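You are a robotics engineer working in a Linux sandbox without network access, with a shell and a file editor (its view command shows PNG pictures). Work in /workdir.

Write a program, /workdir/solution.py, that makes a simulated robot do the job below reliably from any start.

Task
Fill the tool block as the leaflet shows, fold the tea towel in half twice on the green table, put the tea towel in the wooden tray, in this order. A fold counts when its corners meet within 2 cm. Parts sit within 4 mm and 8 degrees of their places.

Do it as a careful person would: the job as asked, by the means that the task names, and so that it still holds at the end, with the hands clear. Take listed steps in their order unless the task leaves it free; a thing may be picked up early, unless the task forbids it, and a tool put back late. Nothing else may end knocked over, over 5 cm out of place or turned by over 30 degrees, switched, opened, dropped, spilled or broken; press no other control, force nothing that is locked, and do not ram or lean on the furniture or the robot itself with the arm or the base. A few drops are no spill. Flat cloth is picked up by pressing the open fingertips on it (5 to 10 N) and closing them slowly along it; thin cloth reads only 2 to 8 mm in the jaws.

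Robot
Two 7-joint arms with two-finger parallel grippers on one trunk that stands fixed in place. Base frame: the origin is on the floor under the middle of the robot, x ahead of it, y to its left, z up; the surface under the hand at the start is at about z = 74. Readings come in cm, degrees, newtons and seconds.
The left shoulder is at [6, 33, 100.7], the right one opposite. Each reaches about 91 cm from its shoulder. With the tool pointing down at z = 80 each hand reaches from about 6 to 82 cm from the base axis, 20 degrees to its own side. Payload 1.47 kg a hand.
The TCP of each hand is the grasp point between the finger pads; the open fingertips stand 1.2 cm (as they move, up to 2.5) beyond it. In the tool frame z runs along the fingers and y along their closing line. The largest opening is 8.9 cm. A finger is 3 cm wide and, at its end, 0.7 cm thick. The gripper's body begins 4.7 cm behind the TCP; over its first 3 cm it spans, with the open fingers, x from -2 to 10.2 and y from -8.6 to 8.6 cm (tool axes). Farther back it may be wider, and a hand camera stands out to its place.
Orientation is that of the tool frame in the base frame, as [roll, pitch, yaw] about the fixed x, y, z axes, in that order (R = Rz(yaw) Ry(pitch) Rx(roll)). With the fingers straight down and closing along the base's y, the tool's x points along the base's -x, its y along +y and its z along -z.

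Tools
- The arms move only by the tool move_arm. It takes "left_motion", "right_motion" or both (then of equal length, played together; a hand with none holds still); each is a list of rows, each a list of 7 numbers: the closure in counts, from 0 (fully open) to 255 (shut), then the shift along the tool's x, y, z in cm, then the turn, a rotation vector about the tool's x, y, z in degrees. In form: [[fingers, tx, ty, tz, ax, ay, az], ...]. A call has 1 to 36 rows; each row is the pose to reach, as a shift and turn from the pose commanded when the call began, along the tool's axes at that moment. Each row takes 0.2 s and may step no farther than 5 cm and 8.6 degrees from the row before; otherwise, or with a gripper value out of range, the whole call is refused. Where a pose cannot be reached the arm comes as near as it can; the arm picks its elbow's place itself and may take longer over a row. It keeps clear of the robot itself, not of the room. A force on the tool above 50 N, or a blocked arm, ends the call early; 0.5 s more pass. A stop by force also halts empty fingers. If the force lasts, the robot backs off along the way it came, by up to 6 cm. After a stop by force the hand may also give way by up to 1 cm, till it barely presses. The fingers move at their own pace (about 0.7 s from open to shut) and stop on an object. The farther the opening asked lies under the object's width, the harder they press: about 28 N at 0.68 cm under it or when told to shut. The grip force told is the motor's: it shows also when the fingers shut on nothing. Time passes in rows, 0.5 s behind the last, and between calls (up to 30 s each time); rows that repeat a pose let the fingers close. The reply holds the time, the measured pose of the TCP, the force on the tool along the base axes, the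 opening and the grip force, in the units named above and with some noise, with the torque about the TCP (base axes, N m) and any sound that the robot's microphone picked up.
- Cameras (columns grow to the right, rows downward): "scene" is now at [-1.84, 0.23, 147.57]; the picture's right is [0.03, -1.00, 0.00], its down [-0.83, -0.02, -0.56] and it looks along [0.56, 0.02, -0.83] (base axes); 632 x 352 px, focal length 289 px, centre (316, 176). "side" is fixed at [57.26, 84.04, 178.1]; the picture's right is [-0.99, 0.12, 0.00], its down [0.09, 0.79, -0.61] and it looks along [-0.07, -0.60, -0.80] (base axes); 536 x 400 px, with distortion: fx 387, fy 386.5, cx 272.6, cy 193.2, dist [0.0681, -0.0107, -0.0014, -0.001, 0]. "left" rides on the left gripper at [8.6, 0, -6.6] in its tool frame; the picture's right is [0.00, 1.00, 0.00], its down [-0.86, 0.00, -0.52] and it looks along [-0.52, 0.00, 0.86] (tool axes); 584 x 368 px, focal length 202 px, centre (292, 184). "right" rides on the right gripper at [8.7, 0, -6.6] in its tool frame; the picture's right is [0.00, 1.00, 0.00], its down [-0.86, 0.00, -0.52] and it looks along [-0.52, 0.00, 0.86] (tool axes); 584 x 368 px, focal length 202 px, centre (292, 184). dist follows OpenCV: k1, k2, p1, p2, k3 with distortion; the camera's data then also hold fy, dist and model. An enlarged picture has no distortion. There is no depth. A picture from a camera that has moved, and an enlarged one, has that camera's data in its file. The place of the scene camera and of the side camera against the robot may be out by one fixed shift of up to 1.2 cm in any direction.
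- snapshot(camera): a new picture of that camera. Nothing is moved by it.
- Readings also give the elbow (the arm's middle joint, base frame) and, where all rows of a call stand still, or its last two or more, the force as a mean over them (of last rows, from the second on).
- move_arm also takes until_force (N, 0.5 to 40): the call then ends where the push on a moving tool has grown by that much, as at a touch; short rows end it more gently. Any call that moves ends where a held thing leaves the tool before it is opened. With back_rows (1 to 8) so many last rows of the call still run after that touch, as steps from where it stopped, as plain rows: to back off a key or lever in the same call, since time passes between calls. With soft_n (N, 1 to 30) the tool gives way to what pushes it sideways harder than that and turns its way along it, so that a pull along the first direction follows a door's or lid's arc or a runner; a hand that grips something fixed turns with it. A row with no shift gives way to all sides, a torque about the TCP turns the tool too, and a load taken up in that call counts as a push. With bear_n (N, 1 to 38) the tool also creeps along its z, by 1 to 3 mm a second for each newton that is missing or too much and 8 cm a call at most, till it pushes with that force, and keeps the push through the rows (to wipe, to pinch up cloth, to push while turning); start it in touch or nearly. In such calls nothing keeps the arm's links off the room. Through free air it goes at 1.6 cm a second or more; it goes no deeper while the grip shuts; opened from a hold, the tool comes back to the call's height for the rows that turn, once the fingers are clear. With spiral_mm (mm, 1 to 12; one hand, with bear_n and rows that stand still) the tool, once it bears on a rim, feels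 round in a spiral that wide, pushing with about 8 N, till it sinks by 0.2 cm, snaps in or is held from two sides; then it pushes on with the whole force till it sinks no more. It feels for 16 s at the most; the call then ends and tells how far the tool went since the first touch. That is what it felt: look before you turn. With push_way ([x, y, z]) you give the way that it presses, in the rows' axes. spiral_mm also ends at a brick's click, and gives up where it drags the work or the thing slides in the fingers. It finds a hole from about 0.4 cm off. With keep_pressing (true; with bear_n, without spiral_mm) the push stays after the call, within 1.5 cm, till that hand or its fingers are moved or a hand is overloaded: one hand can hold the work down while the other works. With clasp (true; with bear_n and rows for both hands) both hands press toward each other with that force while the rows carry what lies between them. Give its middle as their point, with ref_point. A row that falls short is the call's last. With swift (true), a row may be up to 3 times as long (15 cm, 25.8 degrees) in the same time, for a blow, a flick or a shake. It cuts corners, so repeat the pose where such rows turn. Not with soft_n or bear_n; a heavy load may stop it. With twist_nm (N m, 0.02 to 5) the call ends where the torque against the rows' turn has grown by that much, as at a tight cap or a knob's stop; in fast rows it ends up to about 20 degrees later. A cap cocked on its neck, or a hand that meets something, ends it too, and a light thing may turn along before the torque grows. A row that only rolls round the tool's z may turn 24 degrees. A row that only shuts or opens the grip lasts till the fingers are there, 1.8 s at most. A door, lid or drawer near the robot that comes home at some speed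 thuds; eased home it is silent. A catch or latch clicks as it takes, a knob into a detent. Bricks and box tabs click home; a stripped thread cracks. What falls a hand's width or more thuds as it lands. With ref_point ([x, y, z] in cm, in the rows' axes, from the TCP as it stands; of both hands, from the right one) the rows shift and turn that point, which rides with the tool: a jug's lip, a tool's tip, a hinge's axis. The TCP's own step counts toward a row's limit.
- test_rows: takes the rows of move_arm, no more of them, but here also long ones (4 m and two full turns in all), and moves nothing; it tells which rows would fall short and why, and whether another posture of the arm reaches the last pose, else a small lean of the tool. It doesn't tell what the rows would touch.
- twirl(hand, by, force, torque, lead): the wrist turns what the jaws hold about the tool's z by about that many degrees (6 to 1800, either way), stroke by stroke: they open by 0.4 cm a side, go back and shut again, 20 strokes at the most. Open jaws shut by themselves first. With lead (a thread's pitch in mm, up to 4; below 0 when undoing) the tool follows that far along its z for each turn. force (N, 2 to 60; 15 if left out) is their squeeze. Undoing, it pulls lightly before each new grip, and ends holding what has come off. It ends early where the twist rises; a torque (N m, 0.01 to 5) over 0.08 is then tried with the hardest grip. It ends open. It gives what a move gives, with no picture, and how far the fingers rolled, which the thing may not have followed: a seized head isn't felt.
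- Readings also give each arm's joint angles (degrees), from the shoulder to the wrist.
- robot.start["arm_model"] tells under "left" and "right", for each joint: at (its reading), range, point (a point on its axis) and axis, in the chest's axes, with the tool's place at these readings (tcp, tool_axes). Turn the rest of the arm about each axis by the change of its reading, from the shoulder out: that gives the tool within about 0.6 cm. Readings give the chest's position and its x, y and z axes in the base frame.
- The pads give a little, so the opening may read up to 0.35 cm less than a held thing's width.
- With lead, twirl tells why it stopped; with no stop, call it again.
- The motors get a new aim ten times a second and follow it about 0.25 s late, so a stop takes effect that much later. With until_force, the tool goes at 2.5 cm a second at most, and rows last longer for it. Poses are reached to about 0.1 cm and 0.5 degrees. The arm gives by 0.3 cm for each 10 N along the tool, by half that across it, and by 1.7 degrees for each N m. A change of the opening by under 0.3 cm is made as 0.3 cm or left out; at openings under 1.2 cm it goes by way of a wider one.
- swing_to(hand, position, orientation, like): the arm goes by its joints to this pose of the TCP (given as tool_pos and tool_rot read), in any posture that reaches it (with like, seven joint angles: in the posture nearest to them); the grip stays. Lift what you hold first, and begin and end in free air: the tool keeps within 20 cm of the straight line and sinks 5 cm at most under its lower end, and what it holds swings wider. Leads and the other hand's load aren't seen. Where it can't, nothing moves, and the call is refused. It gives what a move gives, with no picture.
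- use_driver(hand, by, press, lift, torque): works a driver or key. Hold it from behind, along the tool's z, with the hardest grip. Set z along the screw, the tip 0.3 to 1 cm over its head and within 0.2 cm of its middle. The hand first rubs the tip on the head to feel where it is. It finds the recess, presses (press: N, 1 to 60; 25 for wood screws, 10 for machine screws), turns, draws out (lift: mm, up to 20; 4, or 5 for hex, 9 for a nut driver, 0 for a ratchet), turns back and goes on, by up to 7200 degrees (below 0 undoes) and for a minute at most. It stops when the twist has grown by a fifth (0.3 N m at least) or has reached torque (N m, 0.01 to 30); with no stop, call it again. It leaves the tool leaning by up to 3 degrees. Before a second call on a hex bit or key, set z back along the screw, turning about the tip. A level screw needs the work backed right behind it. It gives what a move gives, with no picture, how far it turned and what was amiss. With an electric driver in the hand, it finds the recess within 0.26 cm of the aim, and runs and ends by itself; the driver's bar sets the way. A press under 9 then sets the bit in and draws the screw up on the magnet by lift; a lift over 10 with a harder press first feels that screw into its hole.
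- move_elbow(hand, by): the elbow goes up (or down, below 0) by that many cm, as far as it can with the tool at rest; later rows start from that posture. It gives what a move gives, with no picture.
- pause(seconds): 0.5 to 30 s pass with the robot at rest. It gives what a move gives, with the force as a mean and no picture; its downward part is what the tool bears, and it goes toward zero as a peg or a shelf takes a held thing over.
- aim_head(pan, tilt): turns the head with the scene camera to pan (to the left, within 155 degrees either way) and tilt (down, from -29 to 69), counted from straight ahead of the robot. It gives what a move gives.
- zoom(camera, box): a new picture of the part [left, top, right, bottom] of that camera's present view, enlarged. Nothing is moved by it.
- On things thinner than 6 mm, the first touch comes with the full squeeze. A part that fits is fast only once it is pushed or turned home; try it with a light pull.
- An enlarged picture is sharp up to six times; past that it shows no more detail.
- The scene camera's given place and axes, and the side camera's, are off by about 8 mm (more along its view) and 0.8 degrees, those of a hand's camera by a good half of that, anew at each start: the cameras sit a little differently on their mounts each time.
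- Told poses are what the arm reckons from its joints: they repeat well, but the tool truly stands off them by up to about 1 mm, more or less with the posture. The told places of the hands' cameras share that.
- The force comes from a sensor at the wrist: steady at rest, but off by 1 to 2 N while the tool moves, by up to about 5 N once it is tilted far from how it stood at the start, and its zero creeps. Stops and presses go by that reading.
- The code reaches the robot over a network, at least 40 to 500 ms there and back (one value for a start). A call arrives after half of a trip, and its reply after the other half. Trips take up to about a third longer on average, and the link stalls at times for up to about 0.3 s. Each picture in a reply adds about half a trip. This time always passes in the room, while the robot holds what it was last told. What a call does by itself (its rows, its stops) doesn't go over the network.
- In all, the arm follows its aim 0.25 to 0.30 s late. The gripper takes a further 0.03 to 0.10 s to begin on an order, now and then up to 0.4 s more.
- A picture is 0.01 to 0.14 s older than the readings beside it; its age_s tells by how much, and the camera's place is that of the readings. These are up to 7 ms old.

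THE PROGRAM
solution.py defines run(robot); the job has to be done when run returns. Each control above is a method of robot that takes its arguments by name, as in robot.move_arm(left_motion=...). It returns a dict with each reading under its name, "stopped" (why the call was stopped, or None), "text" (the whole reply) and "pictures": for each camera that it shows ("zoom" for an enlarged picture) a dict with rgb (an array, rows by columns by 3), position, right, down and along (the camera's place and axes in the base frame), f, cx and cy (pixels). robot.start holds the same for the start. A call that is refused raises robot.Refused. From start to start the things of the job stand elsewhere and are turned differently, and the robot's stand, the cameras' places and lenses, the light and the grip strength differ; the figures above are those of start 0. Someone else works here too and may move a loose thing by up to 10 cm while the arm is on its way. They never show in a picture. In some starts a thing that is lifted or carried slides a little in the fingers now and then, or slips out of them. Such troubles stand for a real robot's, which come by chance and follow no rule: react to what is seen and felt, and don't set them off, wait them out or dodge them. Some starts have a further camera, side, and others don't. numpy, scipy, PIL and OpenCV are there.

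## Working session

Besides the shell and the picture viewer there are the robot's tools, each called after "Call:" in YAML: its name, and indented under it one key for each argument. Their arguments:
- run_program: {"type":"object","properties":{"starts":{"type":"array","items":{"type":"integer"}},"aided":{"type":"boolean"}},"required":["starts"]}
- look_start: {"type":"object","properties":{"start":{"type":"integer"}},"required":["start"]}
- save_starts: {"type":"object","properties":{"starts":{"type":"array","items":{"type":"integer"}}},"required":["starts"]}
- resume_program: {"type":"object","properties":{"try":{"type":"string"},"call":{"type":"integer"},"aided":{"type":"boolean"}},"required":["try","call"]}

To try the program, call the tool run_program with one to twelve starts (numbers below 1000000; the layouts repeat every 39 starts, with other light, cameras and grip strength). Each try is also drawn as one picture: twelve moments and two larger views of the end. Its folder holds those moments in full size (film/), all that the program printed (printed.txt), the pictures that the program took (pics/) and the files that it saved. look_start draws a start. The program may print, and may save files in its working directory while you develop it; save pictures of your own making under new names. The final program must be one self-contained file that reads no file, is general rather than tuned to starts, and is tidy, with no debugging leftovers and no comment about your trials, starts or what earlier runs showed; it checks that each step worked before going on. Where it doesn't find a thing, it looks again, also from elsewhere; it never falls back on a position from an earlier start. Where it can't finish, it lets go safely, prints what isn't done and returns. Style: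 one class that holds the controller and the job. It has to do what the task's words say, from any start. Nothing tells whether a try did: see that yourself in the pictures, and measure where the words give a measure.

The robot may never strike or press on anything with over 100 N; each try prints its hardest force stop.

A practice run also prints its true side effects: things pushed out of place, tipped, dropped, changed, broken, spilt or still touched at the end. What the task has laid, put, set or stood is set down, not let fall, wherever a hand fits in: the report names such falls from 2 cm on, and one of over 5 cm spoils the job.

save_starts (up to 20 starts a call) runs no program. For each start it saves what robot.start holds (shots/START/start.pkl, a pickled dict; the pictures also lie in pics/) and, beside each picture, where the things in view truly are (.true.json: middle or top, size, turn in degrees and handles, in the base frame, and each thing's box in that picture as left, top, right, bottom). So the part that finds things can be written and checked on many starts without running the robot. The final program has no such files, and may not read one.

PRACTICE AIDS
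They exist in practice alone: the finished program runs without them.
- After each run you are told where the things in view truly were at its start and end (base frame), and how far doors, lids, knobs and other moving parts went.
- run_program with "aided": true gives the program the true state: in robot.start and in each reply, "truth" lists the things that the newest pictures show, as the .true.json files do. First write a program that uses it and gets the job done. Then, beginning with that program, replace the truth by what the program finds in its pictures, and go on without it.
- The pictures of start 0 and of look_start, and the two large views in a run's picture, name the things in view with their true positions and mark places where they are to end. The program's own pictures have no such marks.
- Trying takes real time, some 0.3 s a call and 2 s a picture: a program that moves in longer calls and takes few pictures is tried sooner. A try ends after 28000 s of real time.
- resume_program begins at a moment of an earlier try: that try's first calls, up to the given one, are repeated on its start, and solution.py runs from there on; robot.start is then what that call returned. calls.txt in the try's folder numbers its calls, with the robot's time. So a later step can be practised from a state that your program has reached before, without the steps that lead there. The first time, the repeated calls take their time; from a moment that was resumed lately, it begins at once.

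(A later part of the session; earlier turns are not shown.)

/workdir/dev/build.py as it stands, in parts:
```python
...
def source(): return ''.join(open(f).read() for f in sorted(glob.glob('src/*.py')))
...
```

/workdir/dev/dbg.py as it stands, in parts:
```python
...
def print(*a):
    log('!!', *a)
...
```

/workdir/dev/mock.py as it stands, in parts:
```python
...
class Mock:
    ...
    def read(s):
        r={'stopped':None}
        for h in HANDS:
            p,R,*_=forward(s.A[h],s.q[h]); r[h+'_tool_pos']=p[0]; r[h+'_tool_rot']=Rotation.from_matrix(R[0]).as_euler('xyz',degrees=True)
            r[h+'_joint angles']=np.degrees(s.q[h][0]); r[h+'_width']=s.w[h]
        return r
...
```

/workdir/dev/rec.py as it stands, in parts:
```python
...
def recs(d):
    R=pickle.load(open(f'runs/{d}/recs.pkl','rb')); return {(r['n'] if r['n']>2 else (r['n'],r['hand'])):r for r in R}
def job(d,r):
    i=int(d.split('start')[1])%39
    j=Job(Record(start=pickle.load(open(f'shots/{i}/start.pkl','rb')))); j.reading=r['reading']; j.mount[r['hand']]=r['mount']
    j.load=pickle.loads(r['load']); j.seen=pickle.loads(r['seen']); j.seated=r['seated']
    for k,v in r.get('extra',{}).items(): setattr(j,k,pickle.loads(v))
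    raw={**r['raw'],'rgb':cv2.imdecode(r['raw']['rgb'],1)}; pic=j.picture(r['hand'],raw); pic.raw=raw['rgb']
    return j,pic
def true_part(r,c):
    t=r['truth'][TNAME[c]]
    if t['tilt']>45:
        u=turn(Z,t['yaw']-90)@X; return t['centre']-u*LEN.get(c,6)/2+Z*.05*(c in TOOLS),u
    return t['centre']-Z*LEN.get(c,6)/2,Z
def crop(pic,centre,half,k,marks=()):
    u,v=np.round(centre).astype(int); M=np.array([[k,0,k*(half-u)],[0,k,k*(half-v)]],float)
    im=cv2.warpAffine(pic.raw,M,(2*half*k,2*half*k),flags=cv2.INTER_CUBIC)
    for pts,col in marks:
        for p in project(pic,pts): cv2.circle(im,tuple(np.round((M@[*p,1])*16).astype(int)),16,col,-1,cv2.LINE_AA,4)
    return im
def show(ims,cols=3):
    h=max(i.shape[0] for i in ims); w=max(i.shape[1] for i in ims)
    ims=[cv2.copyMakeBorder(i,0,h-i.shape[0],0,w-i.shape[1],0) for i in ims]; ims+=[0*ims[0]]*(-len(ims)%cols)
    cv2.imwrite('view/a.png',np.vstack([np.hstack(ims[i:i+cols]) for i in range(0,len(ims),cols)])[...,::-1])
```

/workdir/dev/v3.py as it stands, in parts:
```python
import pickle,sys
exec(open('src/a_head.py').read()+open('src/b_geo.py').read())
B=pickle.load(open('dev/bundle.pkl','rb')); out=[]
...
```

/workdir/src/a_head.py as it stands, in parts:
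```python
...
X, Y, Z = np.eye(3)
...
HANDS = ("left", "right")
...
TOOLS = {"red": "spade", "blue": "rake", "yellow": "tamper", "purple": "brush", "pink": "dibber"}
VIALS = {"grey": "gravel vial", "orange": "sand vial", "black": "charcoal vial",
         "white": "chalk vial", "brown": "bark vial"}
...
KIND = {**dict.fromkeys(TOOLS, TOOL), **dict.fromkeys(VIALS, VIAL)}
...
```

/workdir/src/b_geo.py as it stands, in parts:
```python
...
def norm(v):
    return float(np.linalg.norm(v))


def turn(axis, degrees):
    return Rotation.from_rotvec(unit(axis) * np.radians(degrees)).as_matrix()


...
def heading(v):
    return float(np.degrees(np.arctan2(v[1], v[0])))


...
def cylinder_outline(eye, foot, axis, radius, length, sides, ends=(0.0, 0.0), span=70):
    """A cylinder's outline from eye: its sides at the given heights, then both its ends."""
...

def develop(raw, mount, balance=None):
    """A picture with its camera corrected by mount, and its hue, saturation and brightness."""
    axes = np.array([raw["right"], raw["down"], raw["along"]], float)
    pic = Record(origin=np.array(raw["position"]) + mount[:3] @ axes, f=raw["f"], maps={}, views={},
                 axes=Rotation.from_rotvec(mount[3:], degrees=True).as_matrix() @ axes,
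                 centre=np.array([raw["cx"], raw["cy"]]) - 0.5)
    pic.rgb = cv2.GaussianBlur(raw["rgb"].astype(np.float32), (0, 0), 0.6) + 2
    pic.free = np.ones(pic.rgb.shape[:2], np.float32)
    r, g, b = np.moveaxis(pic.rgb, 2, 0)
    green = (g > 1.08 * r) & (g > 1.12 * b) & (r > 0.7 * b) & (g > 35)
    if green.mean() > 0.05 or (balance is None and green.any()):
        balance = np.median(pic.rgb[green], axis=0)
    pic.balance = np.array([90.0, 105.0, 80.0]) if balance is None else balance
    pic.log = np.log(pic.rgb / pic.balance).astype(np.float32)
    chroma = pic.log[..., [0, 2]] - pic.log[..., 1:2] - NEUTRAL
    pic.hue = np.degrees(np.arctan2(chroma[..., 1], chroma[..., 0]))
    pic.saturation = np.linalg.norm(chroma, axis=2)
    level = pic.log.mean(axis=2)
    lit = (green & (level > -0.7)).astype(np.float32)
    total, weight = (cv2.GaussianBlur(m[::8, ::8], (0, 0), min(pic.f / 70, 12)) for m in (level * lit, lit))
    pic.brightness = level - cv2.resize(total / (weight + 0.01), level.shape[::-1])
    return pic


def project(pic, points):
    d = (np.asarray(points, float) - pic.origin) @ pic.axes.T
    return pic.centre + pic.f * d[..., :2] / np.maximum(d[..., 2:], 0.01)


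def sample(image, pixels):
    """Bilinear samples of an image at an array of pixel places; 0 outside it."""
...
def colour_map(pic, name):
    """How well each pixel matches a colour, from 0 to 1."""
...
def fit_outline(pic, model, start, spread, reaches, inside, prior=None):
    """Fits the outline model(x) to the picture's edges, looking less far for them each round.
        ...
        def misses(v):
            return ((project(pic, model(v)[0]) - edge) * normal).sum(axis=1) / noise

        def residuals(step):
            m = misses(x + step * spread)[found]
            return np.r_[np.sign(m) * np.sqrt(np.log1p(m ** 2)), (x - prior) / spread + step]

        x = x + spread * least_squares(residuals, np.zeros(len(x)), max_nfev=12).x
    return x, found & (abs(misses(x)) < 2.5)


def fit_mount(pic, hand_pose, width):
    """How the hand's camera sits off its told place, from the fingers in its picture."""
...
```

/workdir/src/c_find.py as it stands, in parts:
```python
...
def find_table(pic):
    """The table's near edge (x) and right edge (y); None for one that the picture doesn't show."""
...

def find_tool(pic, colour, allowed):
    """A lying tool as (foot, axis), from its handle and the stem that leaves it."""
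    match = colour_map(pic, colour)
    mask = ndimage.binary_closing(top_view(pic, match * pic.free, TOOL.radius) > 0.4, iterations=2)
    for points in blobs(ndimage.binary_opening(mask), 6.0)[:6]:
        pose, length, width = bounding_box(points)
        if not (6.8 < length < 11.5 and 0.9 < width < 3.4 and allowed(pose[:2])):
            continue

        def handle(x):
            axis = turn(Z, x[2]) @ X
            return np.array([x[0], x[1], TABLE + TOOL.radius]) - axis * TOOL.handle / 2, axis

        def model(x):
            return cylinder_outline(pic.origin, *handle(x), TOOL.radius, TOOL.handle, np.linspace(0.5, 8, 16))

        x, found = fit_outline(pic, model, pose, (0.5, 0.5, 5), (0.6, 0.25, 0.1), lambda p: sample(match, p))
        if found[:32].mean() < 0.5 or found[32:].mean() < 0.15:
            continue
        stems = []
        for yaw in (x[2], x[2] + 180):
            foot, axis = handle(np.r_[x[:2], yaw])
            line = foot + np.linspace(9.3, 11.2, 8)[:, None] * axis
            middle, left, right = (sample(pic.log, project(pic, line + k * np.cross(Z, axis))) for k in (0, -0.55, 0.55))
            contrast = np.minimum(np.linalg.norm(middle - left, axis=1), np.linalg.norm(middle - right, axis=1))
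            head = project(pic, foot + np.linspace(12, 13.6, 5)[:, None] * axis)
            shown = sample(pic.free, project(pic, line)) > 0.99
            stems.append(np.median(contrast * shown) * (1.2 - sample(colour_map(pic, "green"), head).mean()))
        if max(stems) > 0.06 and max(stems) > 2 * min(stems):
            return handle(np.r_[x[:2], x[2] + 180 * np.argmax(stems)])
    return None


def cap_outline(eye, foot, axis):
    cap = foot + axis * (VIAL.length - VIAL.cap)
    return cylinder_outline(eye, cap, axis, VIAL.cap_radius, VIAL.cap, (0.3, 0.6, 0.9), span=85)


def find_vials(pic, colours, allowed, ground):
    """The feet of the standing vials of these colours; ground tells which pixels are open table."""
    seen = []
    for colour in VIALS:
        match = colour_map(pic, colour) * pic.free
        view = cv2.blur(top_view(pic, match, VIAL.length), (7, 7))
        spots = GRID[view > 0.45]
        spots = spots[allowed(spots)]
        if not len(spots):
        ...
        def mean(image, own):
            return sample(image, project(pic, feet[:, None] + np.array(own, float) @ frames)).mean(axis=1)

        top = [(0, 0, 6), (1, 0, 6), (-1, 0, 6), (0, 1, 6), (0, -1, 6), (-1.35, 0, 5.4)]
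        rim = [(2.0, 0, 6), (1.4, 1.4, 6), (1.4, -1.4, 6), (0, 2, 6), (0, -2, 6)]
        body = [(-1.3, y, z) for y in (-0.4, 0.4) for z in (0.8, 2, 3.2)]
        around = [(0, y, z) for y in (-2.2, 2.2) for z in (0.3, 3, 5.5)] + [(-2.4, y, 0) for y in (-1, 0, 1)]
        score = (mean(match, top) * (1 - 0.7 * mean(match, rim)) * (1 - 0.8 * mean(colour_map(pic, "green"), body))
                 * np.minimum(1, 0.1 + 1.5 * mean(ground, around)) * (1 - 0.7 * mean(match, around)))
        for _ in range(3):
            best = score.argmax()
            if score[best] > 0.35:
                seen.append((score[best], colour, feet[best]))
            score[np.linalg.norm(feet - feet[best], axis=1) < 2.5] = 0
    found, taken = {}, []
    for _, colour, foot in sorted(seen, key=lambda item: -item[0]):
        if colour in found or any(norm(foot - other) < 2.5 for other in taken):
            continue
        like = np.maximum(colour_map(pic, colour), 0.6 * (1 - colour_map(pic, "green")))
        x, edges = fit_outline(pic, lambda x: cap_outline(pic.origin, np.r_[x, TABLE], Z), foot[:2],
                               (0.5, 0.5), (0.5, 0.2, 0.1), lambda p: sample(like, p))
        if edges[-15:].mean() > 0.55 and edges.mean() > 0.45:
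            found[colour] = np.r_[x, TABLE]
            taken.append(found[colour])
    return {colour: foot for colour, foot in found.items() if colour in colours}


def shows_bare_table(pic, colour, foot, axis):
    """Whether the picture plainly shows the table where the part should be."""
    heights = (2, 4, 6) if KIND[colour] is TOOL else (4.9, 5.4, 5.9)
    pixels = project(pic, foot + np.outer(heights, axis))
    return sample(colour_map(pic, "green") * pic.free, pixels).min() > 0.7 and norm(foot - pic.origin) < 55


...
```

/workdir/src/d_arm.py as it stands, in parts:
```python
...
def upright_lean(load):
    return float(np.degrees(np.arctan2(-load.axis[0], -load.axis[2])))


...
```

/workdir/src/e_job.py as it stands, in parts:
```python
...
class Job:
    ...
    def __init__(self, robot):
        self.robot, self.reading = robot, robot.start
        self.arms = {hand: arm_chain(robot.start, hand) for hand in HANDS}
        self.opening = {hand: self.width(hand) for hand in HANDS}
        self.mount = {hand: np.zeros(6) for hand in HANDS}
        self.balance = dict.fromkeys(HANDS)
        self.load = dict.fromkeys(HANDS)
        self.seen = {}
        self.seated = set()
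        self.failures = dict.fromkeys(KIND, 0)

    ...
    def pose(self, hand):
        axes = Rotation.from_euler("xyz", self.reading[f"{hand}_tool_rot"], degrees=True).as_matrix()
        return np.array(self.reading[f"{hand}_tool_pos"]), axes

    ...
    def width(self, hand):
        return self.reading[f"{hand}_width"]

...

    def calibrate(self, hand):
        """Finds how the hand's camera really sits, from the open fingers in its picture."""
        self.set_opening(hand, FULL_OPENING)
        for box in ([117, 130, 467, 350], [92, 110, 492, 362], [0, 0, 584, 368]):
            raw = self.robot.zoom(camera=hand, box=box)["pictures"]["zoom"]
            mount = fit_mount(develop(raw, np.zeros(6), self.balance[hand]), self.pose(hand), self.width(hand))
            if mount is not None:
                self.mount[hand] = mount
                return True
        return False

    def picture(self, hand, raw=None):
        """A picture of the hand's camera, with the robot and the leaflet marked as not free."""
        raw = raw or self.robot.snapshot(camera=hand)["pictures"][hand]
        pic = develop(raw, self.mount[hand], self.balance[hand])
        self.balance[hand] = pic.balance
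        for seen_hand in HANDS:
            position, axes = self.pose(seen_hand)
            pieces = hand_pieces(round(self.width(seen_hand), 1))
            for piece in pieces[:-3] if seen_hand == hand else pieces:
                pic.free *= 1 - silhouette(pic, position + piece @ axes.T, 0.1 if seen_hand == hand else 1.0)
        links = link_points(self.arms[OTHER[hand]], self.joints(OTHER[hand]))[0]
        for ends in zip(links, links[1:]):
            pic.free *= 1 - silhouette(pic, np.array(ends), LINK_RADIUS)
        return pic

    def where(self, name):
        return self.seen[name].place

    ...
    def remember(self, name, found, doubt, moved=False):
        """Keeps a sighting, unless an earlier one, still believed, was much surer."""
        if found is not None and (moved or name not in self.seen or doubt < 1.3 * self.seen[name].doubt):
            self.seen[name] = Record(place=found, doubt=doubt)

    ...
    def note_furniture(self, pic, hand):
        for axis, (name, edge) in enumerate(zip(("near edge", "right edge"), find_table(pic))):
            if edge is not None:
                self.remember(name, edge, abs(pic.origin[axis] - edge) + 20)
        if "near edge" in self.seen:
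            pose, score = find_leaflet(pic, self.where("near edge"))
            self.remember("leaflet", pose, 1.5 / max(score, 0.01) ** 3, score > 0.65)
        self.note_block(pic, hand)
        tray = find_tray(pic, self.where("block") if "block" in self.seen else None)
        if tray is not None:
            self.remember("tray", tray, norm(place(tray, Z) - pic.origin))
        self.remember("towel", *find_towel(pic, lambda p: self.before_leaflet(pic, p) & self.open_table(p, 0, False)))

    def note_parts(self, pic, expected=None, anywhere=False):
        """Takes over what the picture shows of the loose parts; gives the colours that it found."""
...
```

```bash
cd /workdir && python - <<'E'
p='src/e_job.py'; s=open(p).read()
s=s.replace('''        self.mount = {hand: np.zeros(6) for hand in HANDS}
''','''        self.lens = {hand: (robot.start["pictures"][hand]["position"] - self.pose(hand)[0]) @ self.pose(hand)[1]
                     for hand in HANDS}
        self.mount = {hand: np.zeros(6) for hand in HANDS}
''')
s=s.replace('''            mount = fit_mount(develop(raw, np.zeros(6), self.balance[hand]), self.pose(hand), self.width(hand))
''','''            pic = develop(raw, self.eye(hand), np.zeros(6), self.balance[hand])
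            mount = fit_mount(pic, self.pose(hand), self.width(hand))
''').replace('develop(raw, self.mount[hand], self.balance[hand])','develop(raw, self.eye(hand), self.mount[hand], self.balance[hand])')
s=s.replace('''    def calibrate(''','''    def eye(self, hand):
        position, axes = self.pose(hand)
        return position + axes @ self.lens[hand]

    def calibrate(''')
open(p,'w').write(s)
p='src/b_geo.py'; s=open(p).read()
s=s.replace('def develop(raw, mount, balance=None):\n    """A picture with its camera corrected by mount,','def develop(raw, eye, mount, balance=None):\n    """A picture taken from eye, with its camera corrected by mount,').replace('origin=np.array(raw["position"]) + mount','origin=eye + mount')
open(p,'w').write(s)
E
cat > dev/t3.py <<'E'
from rec import *
import inspect
src=source(); a=src.index('def find_vials'); b=src.index('def shows_bare_table')
exec(src[a:b].replace("        for _ in range(3):\n","        k=score.argmax(); print(colour,feet[k],score[k].round(2),np.array([mean(m,o)[k] for m,o in((match,top),(match,rim),(colour_map(pic,'green'),body),(ground,around),(match,around))]))\n        for _ in range(3):\n").replace("        if edges[-15:]","        print(colour,x,edges*1)\n        if edges[-15:]"))
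d='010_start0'; r=recs(d)[159]; j,pic=job(d,r); print(true_part(r,'grey')); print(j.note_parts(pic))
d='010_start1'; r=recs(d)[59]; j,pic=job(d,r)
a=src.index('def find_tool'); b=src.index('def cap_outline')
exec(src[a:b].replace("        if not (6.8","        print(colour,pose,length,width)\n        if not (6.8").replace("        if found[:32]","        print(found*1)\n        if found[:32]").replace("        if max(stems) >","        print(stems)\n        if max(stems) >"))
print(find_tool(pic,'red',lambda p:True))
E
python dev/t3.py
```

```text
(array([66.4,  6.8, 74. ]), array([0., 0., 1.]))
{'orange', 'black'}
red [40.12 26.   80.54] 8.92204475402832 1.8117902278900146
[1 1 1 1 1 1 1 1 1 1 1 1 1 1 1 1 1 1 1 1 1 1 1 1 1 1 1 1 1 1 1 1 1 0 0 0 1 1 1 1 1 1 1 1 0 0 0 1 1 1 1 1 1 1 1 1 1 1 1 1 1 1]
[np.float32(1.3807092), np.float32(0.011898716)]
(array([39.45, 21.88, 74.75]), array([0.16, 0.99, 0.  ]))
```

```bash
cd /workdir && cat > dev/t3.py <<'E'
from rec import *
import rec
src=source(); a=src.index('def find_vials'); b=src.index('def shows_bare_table')
exec(src[a:b].replace("        for _ in range(3):\n","        k=score.argmax(); print(colour,feet[k],score[k].round(2),np.array([mean(m,o)[k] for m,o in((match,top),(match,rim),(colour_map(pic,'green'),body),(ground,around),(match,around))]))\n        for _ in range(3):\n").replace("        if edges[-15:]","        print(colour,x,edges*1)\n        if edges[-15:]"),vars(rec))
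d='010_start0'; r=recs(d)[159]; j,pic=job(d,r); print(true_part(r,'grey')); print(j.note_parts(pic))
d='010_start1'; r=recs(d)[59]; j,pic=job(d,r); print({k:v.place for k,v in j.seen.items() if k not in KIND}, j.seen['red'], j.note_parts(pic))
E
python dev/t3.py
```

```text
(array([66.4,  6.8, 74. ]), array([0., 0., 1.]))
grey [66.5   6.75 74.  ] 0.92 [1.  0.  0.1 1.  0. ]
orange [82.  -2.5 74. ] 1.0 [1. 0. 0. 1. 0.]
black [67.5 -9.  74. ] 0.99 [1.   0.   0.01 1.   0.  ]
white [84.25  5.5  74.  ] 0.67 [0.67 0.   0.   0.79 0.  ]
brown [79.5 15.  74. ] 0.56 [0.99 0.25 0.33 0.56 0.  ]
orange [82.66 -2.57] [1 1 1 1 1 1 1 1 1 1 1 1 1 1 1 1 1 1 1 1 1 1 1 1 1 1 1 1 1 1 1 1 1 1 1 1]
black [67.52 -9.01] [1 1 1 1 1 1 1 1 1 1 1 0 0 0 0 0 0 1 1 1 1 1 1 1 1 1 1 1 1 1 1 1 1 1 1 1]
grey [66.32  6.82] [0 0 0 0 1 0 1 1 1 1 1 1 1 1 1 1 0 1 1 1 0 1 0 0 0 1 0 0 0 1 0 1 1 1 0 1]
white [84.21  5.69] [0 1 0 1 0 1 0 0 0 0 0 0 0 0 1 1 1 1 1 1 1 1 1 1 1 1 1 1 0 0 0 0 0 0 0 0]
brown [79.27 15.41] [0 0 0 0 0 0 0 0 0 0 1 1 1 0 1 1 0 0 0 0 0 0 0 0 0 0 0 0 0 0 1 0 0 0 0 1]
grey [91.25 -7.  ] [0 0 0 0 0 0 0 0 0 0 0 0 0 0 0 0 0 0 0 0 0 0 0 0 0 0 0 0 0 0 0 0 0 0 0 0]
grey [81.72  6.23] [0 1 0 1 0 0 0 0 0 0 0 0 0 0 0 0 0 0 0 1 1 1 0 0 0 0 1 1 0 0 0 0 0 0 0 0]
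white [56.91 -5.53] [0 0 0 0 0 1 0 0 0 0 0 0 0 0 0 0 0 0 0 0 0 0 0 0 0 0 0 1 1 1 1 0 0 0 0 0]
{'black', 'orange'}
grey [61.  13.5 74. ] 0.13 [0.65 0.   1.   0.67 0.04]
orange [58.75  5.5  74.  ] 0.22 [0.79 0.   0.88 0.56 0.  ]
white [51. 18. 74.] 0.29 [0.62 0.2  0.5  0.56 0.02]
brown [57.25 27.5  74.  ] 0.32 [0.49 0.06 0.33 0.67 0.1 ]
{'right edge': np.float64(-60.375), 'block': array([ 61.43,  37.6 , 270.74,  -0.04]), 'towel': array([44.26, -1.92, 85.03]), 'tray': array([ 46.4 , -39.44,   8.28]), 'near edge': np.float64(45.375), 'leaflet': array([78.77, 31.2 , -0.7 ])} namespace(place=(array([39.62, 22.03, 74.75]), array([0.15, 0.99, 0.  ])), doubt=36.219006377685155) set()
```

```bash
cd /workdir && python - <<'E'
p='src/e_job.py'; s=open(p).read()
s=s.replace('''        for axis, (name, edge) in enumerate(zip(("near edge", "right edge"), find_table(pic))):
            if edge is not None:
                self.remember(name, edge, abs(pic.origin[axis] - edge) + 20)
''','''        for name, edge in zip(("near edge", "right edge"), find_table(pic)):
            if edge is not None and (name not in self.seen or edge < self.where(name)):
                self.remember(name, edge, 1)
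''')
open(p,'w').write(s)
p='src/b_geo.py'; s=open(p).read()
s=s.replace('return x, found & (abs(misses(x)) < 2.5)','return x, found & (abs(misses(x)) * noise < np.maximum(2.5 * noise, 0.09 * scale))')
open(p,'w').write(s)
E
cat > dev/t3.py <<'E'
from rec import *
ims=[]
for d in ('010_start0','010_start1'):
  for n,r in recs(d).items():
    if not isinstance(n,int) or pickle.loads(r['load'])['left'] or r['hand']!='left': continue
    p=np.array(r['reading']['left_tool_pos'])
    for c in KIND:
        f,a=true_part(r,c)
        if norm((f+a*(5.8*(c in TOOLS))-p)[:2])<3.5 and f[2]<75 and 159!=n and not 160<n<195:
            j,pic=job(d,r); m=colour_map(pic,c)
            if c in VIALS:
                m=np.maximum(m,.6*(1-colour_map(pic,'green')))
                def model(x):
                    ft=np.r_[x[:2],74]
                    return np.concatenate([cylinder_outline(pic.origin,ft+Z*x[4],Z,x[2],6-x[4],(.3,.6,.9),(0,x[3]),85),cylinder_outline(pic.origin,ft+Z*x[6],Z,x[5],3,np.linspace(.3,2.7,6))[:,:-15]],1)
                x,fo=fit_outline(pic,model,[*f[:2],1.35,0,4.8,1.3,.2],(.3,.3,.1,.1,.2,.1,.2),(.3,.15,.1),lambda q:sample(m,q))
                print(d[-1],n,c,x[:2]-f[:2],x[2:],fo.mean().round(2),round(upright_lean(Record(axis=Z@j.pose('left')[1]))))
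                if len(ims)<8: ims.append(crop(pic,project(pic,f+a*3.5),42,4,[(model(x)[0],(0,255,255))]))
            else:
                def model(x): return cylinder_outline(pic.origin,np.r_[x[:2],74.75],turn(Z,x[2])@X,x[3],x[4],np.linspace(.5,8,16))
                x,fo=fit_outline(pic,model,[*f[:2],heading(a),.75,8.5],(.3,.3,2,.1,.3),(.3,.15,.1),lambda q:sample(m,q))
                print(d[-1],n,c,x[:2]-f[:2],x[3:],fo.mean().round(2))
show(ims,4)
E
python dev/t3.py
```

```text
0 7 red [-0.13 -0.02] [0.77 8.44] 1.0
0 7 yellow [-0.09  0.06] [0.75 8.38] 1.0
0 22 pink [0.04 0.05] [0.8  8.37] 1.0
0 44 pink [0.03 0.12] [0.8  8.37] 0.98
0 63 yellow [0.01 0.08] [0.8  8.37] 1.0
0 84 red [0.02 0.03] [0.78 8.41] 1.0
0 103 purple [0.04 0.1 ] [0.81 8.36] 1.0
0 122 blue [0.1  0.07] [0.78 8.38] 1.0
0 142 brown [-0.03  0.04] [ 1.34 -0.03  4.76  1.33  0.34] 0.81 0
0 195 grey [0.   0.01] [1.37 0.03 4.66 1.32 0.26] 0.49 0
0 201 grey [-0.06  0.07] [ 1.37 -0.01  4.82  1.3   0.2 ] 0.51 0
0 282 black [-0.05  0.07] [ 1.35 -0.    4.8   1.33  0.29] 0.7 15
0 302 white [-0.09  0.03] [1.36 0.03 4.82 1.33 0.3 ] 0.92 48
0 317 white [-0.02 -0.03] [1.38 0.01 4.81 1.33 0.2 ] 1.0 0
0 336 orange [-0.03  0.04] [1.37 0.02 4.82 1.33 0.27] 0.94 40
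0 349 orange [-0.09 -0.02] [1.37 0.01 4.82 1.33 0.29] 0.92 0
1 5 yellow [0.14 0.28] [0.77 8.43] 1.0
1 19 yellow [-0.03  0.18] [0.8  8.39] 1.0
1 39 pink [0.06 0.2 ] [0.8  8.37] 1.0
1 59 red [-0.06  0.2 ] [0.78 8.37] 1.0
1 65 red [-0.04  0.21] [0.78 8.39] 1.0
1 83 purple [-0.04  0.2 ] [0.82 8.34] 0.98
1 201 white [-0.02  0.1 ] [1.39 0.02 4.85 1.33 0.33] 0.76 15
1 218 brown [0.07 0.02] [1.36 0.02 4.8  1.35 0.32] 0.83 15
1 235 orange [0.07 0.06] [1.38 0.01 4.81 1.32 0.3 ] 0.89 0
1 253 grey [0.18 0.03] [1.4  0.07 4.73 1.32 0.12] 0.81 30
1 259 grey [0.11 0.1 ] [1.4  0.07 4.78 1.32 0.21] 0.83 30
1 277 black [0.16 0.02] [1.37 0.03 4.82 1.34 0.24] 0.9 40
```

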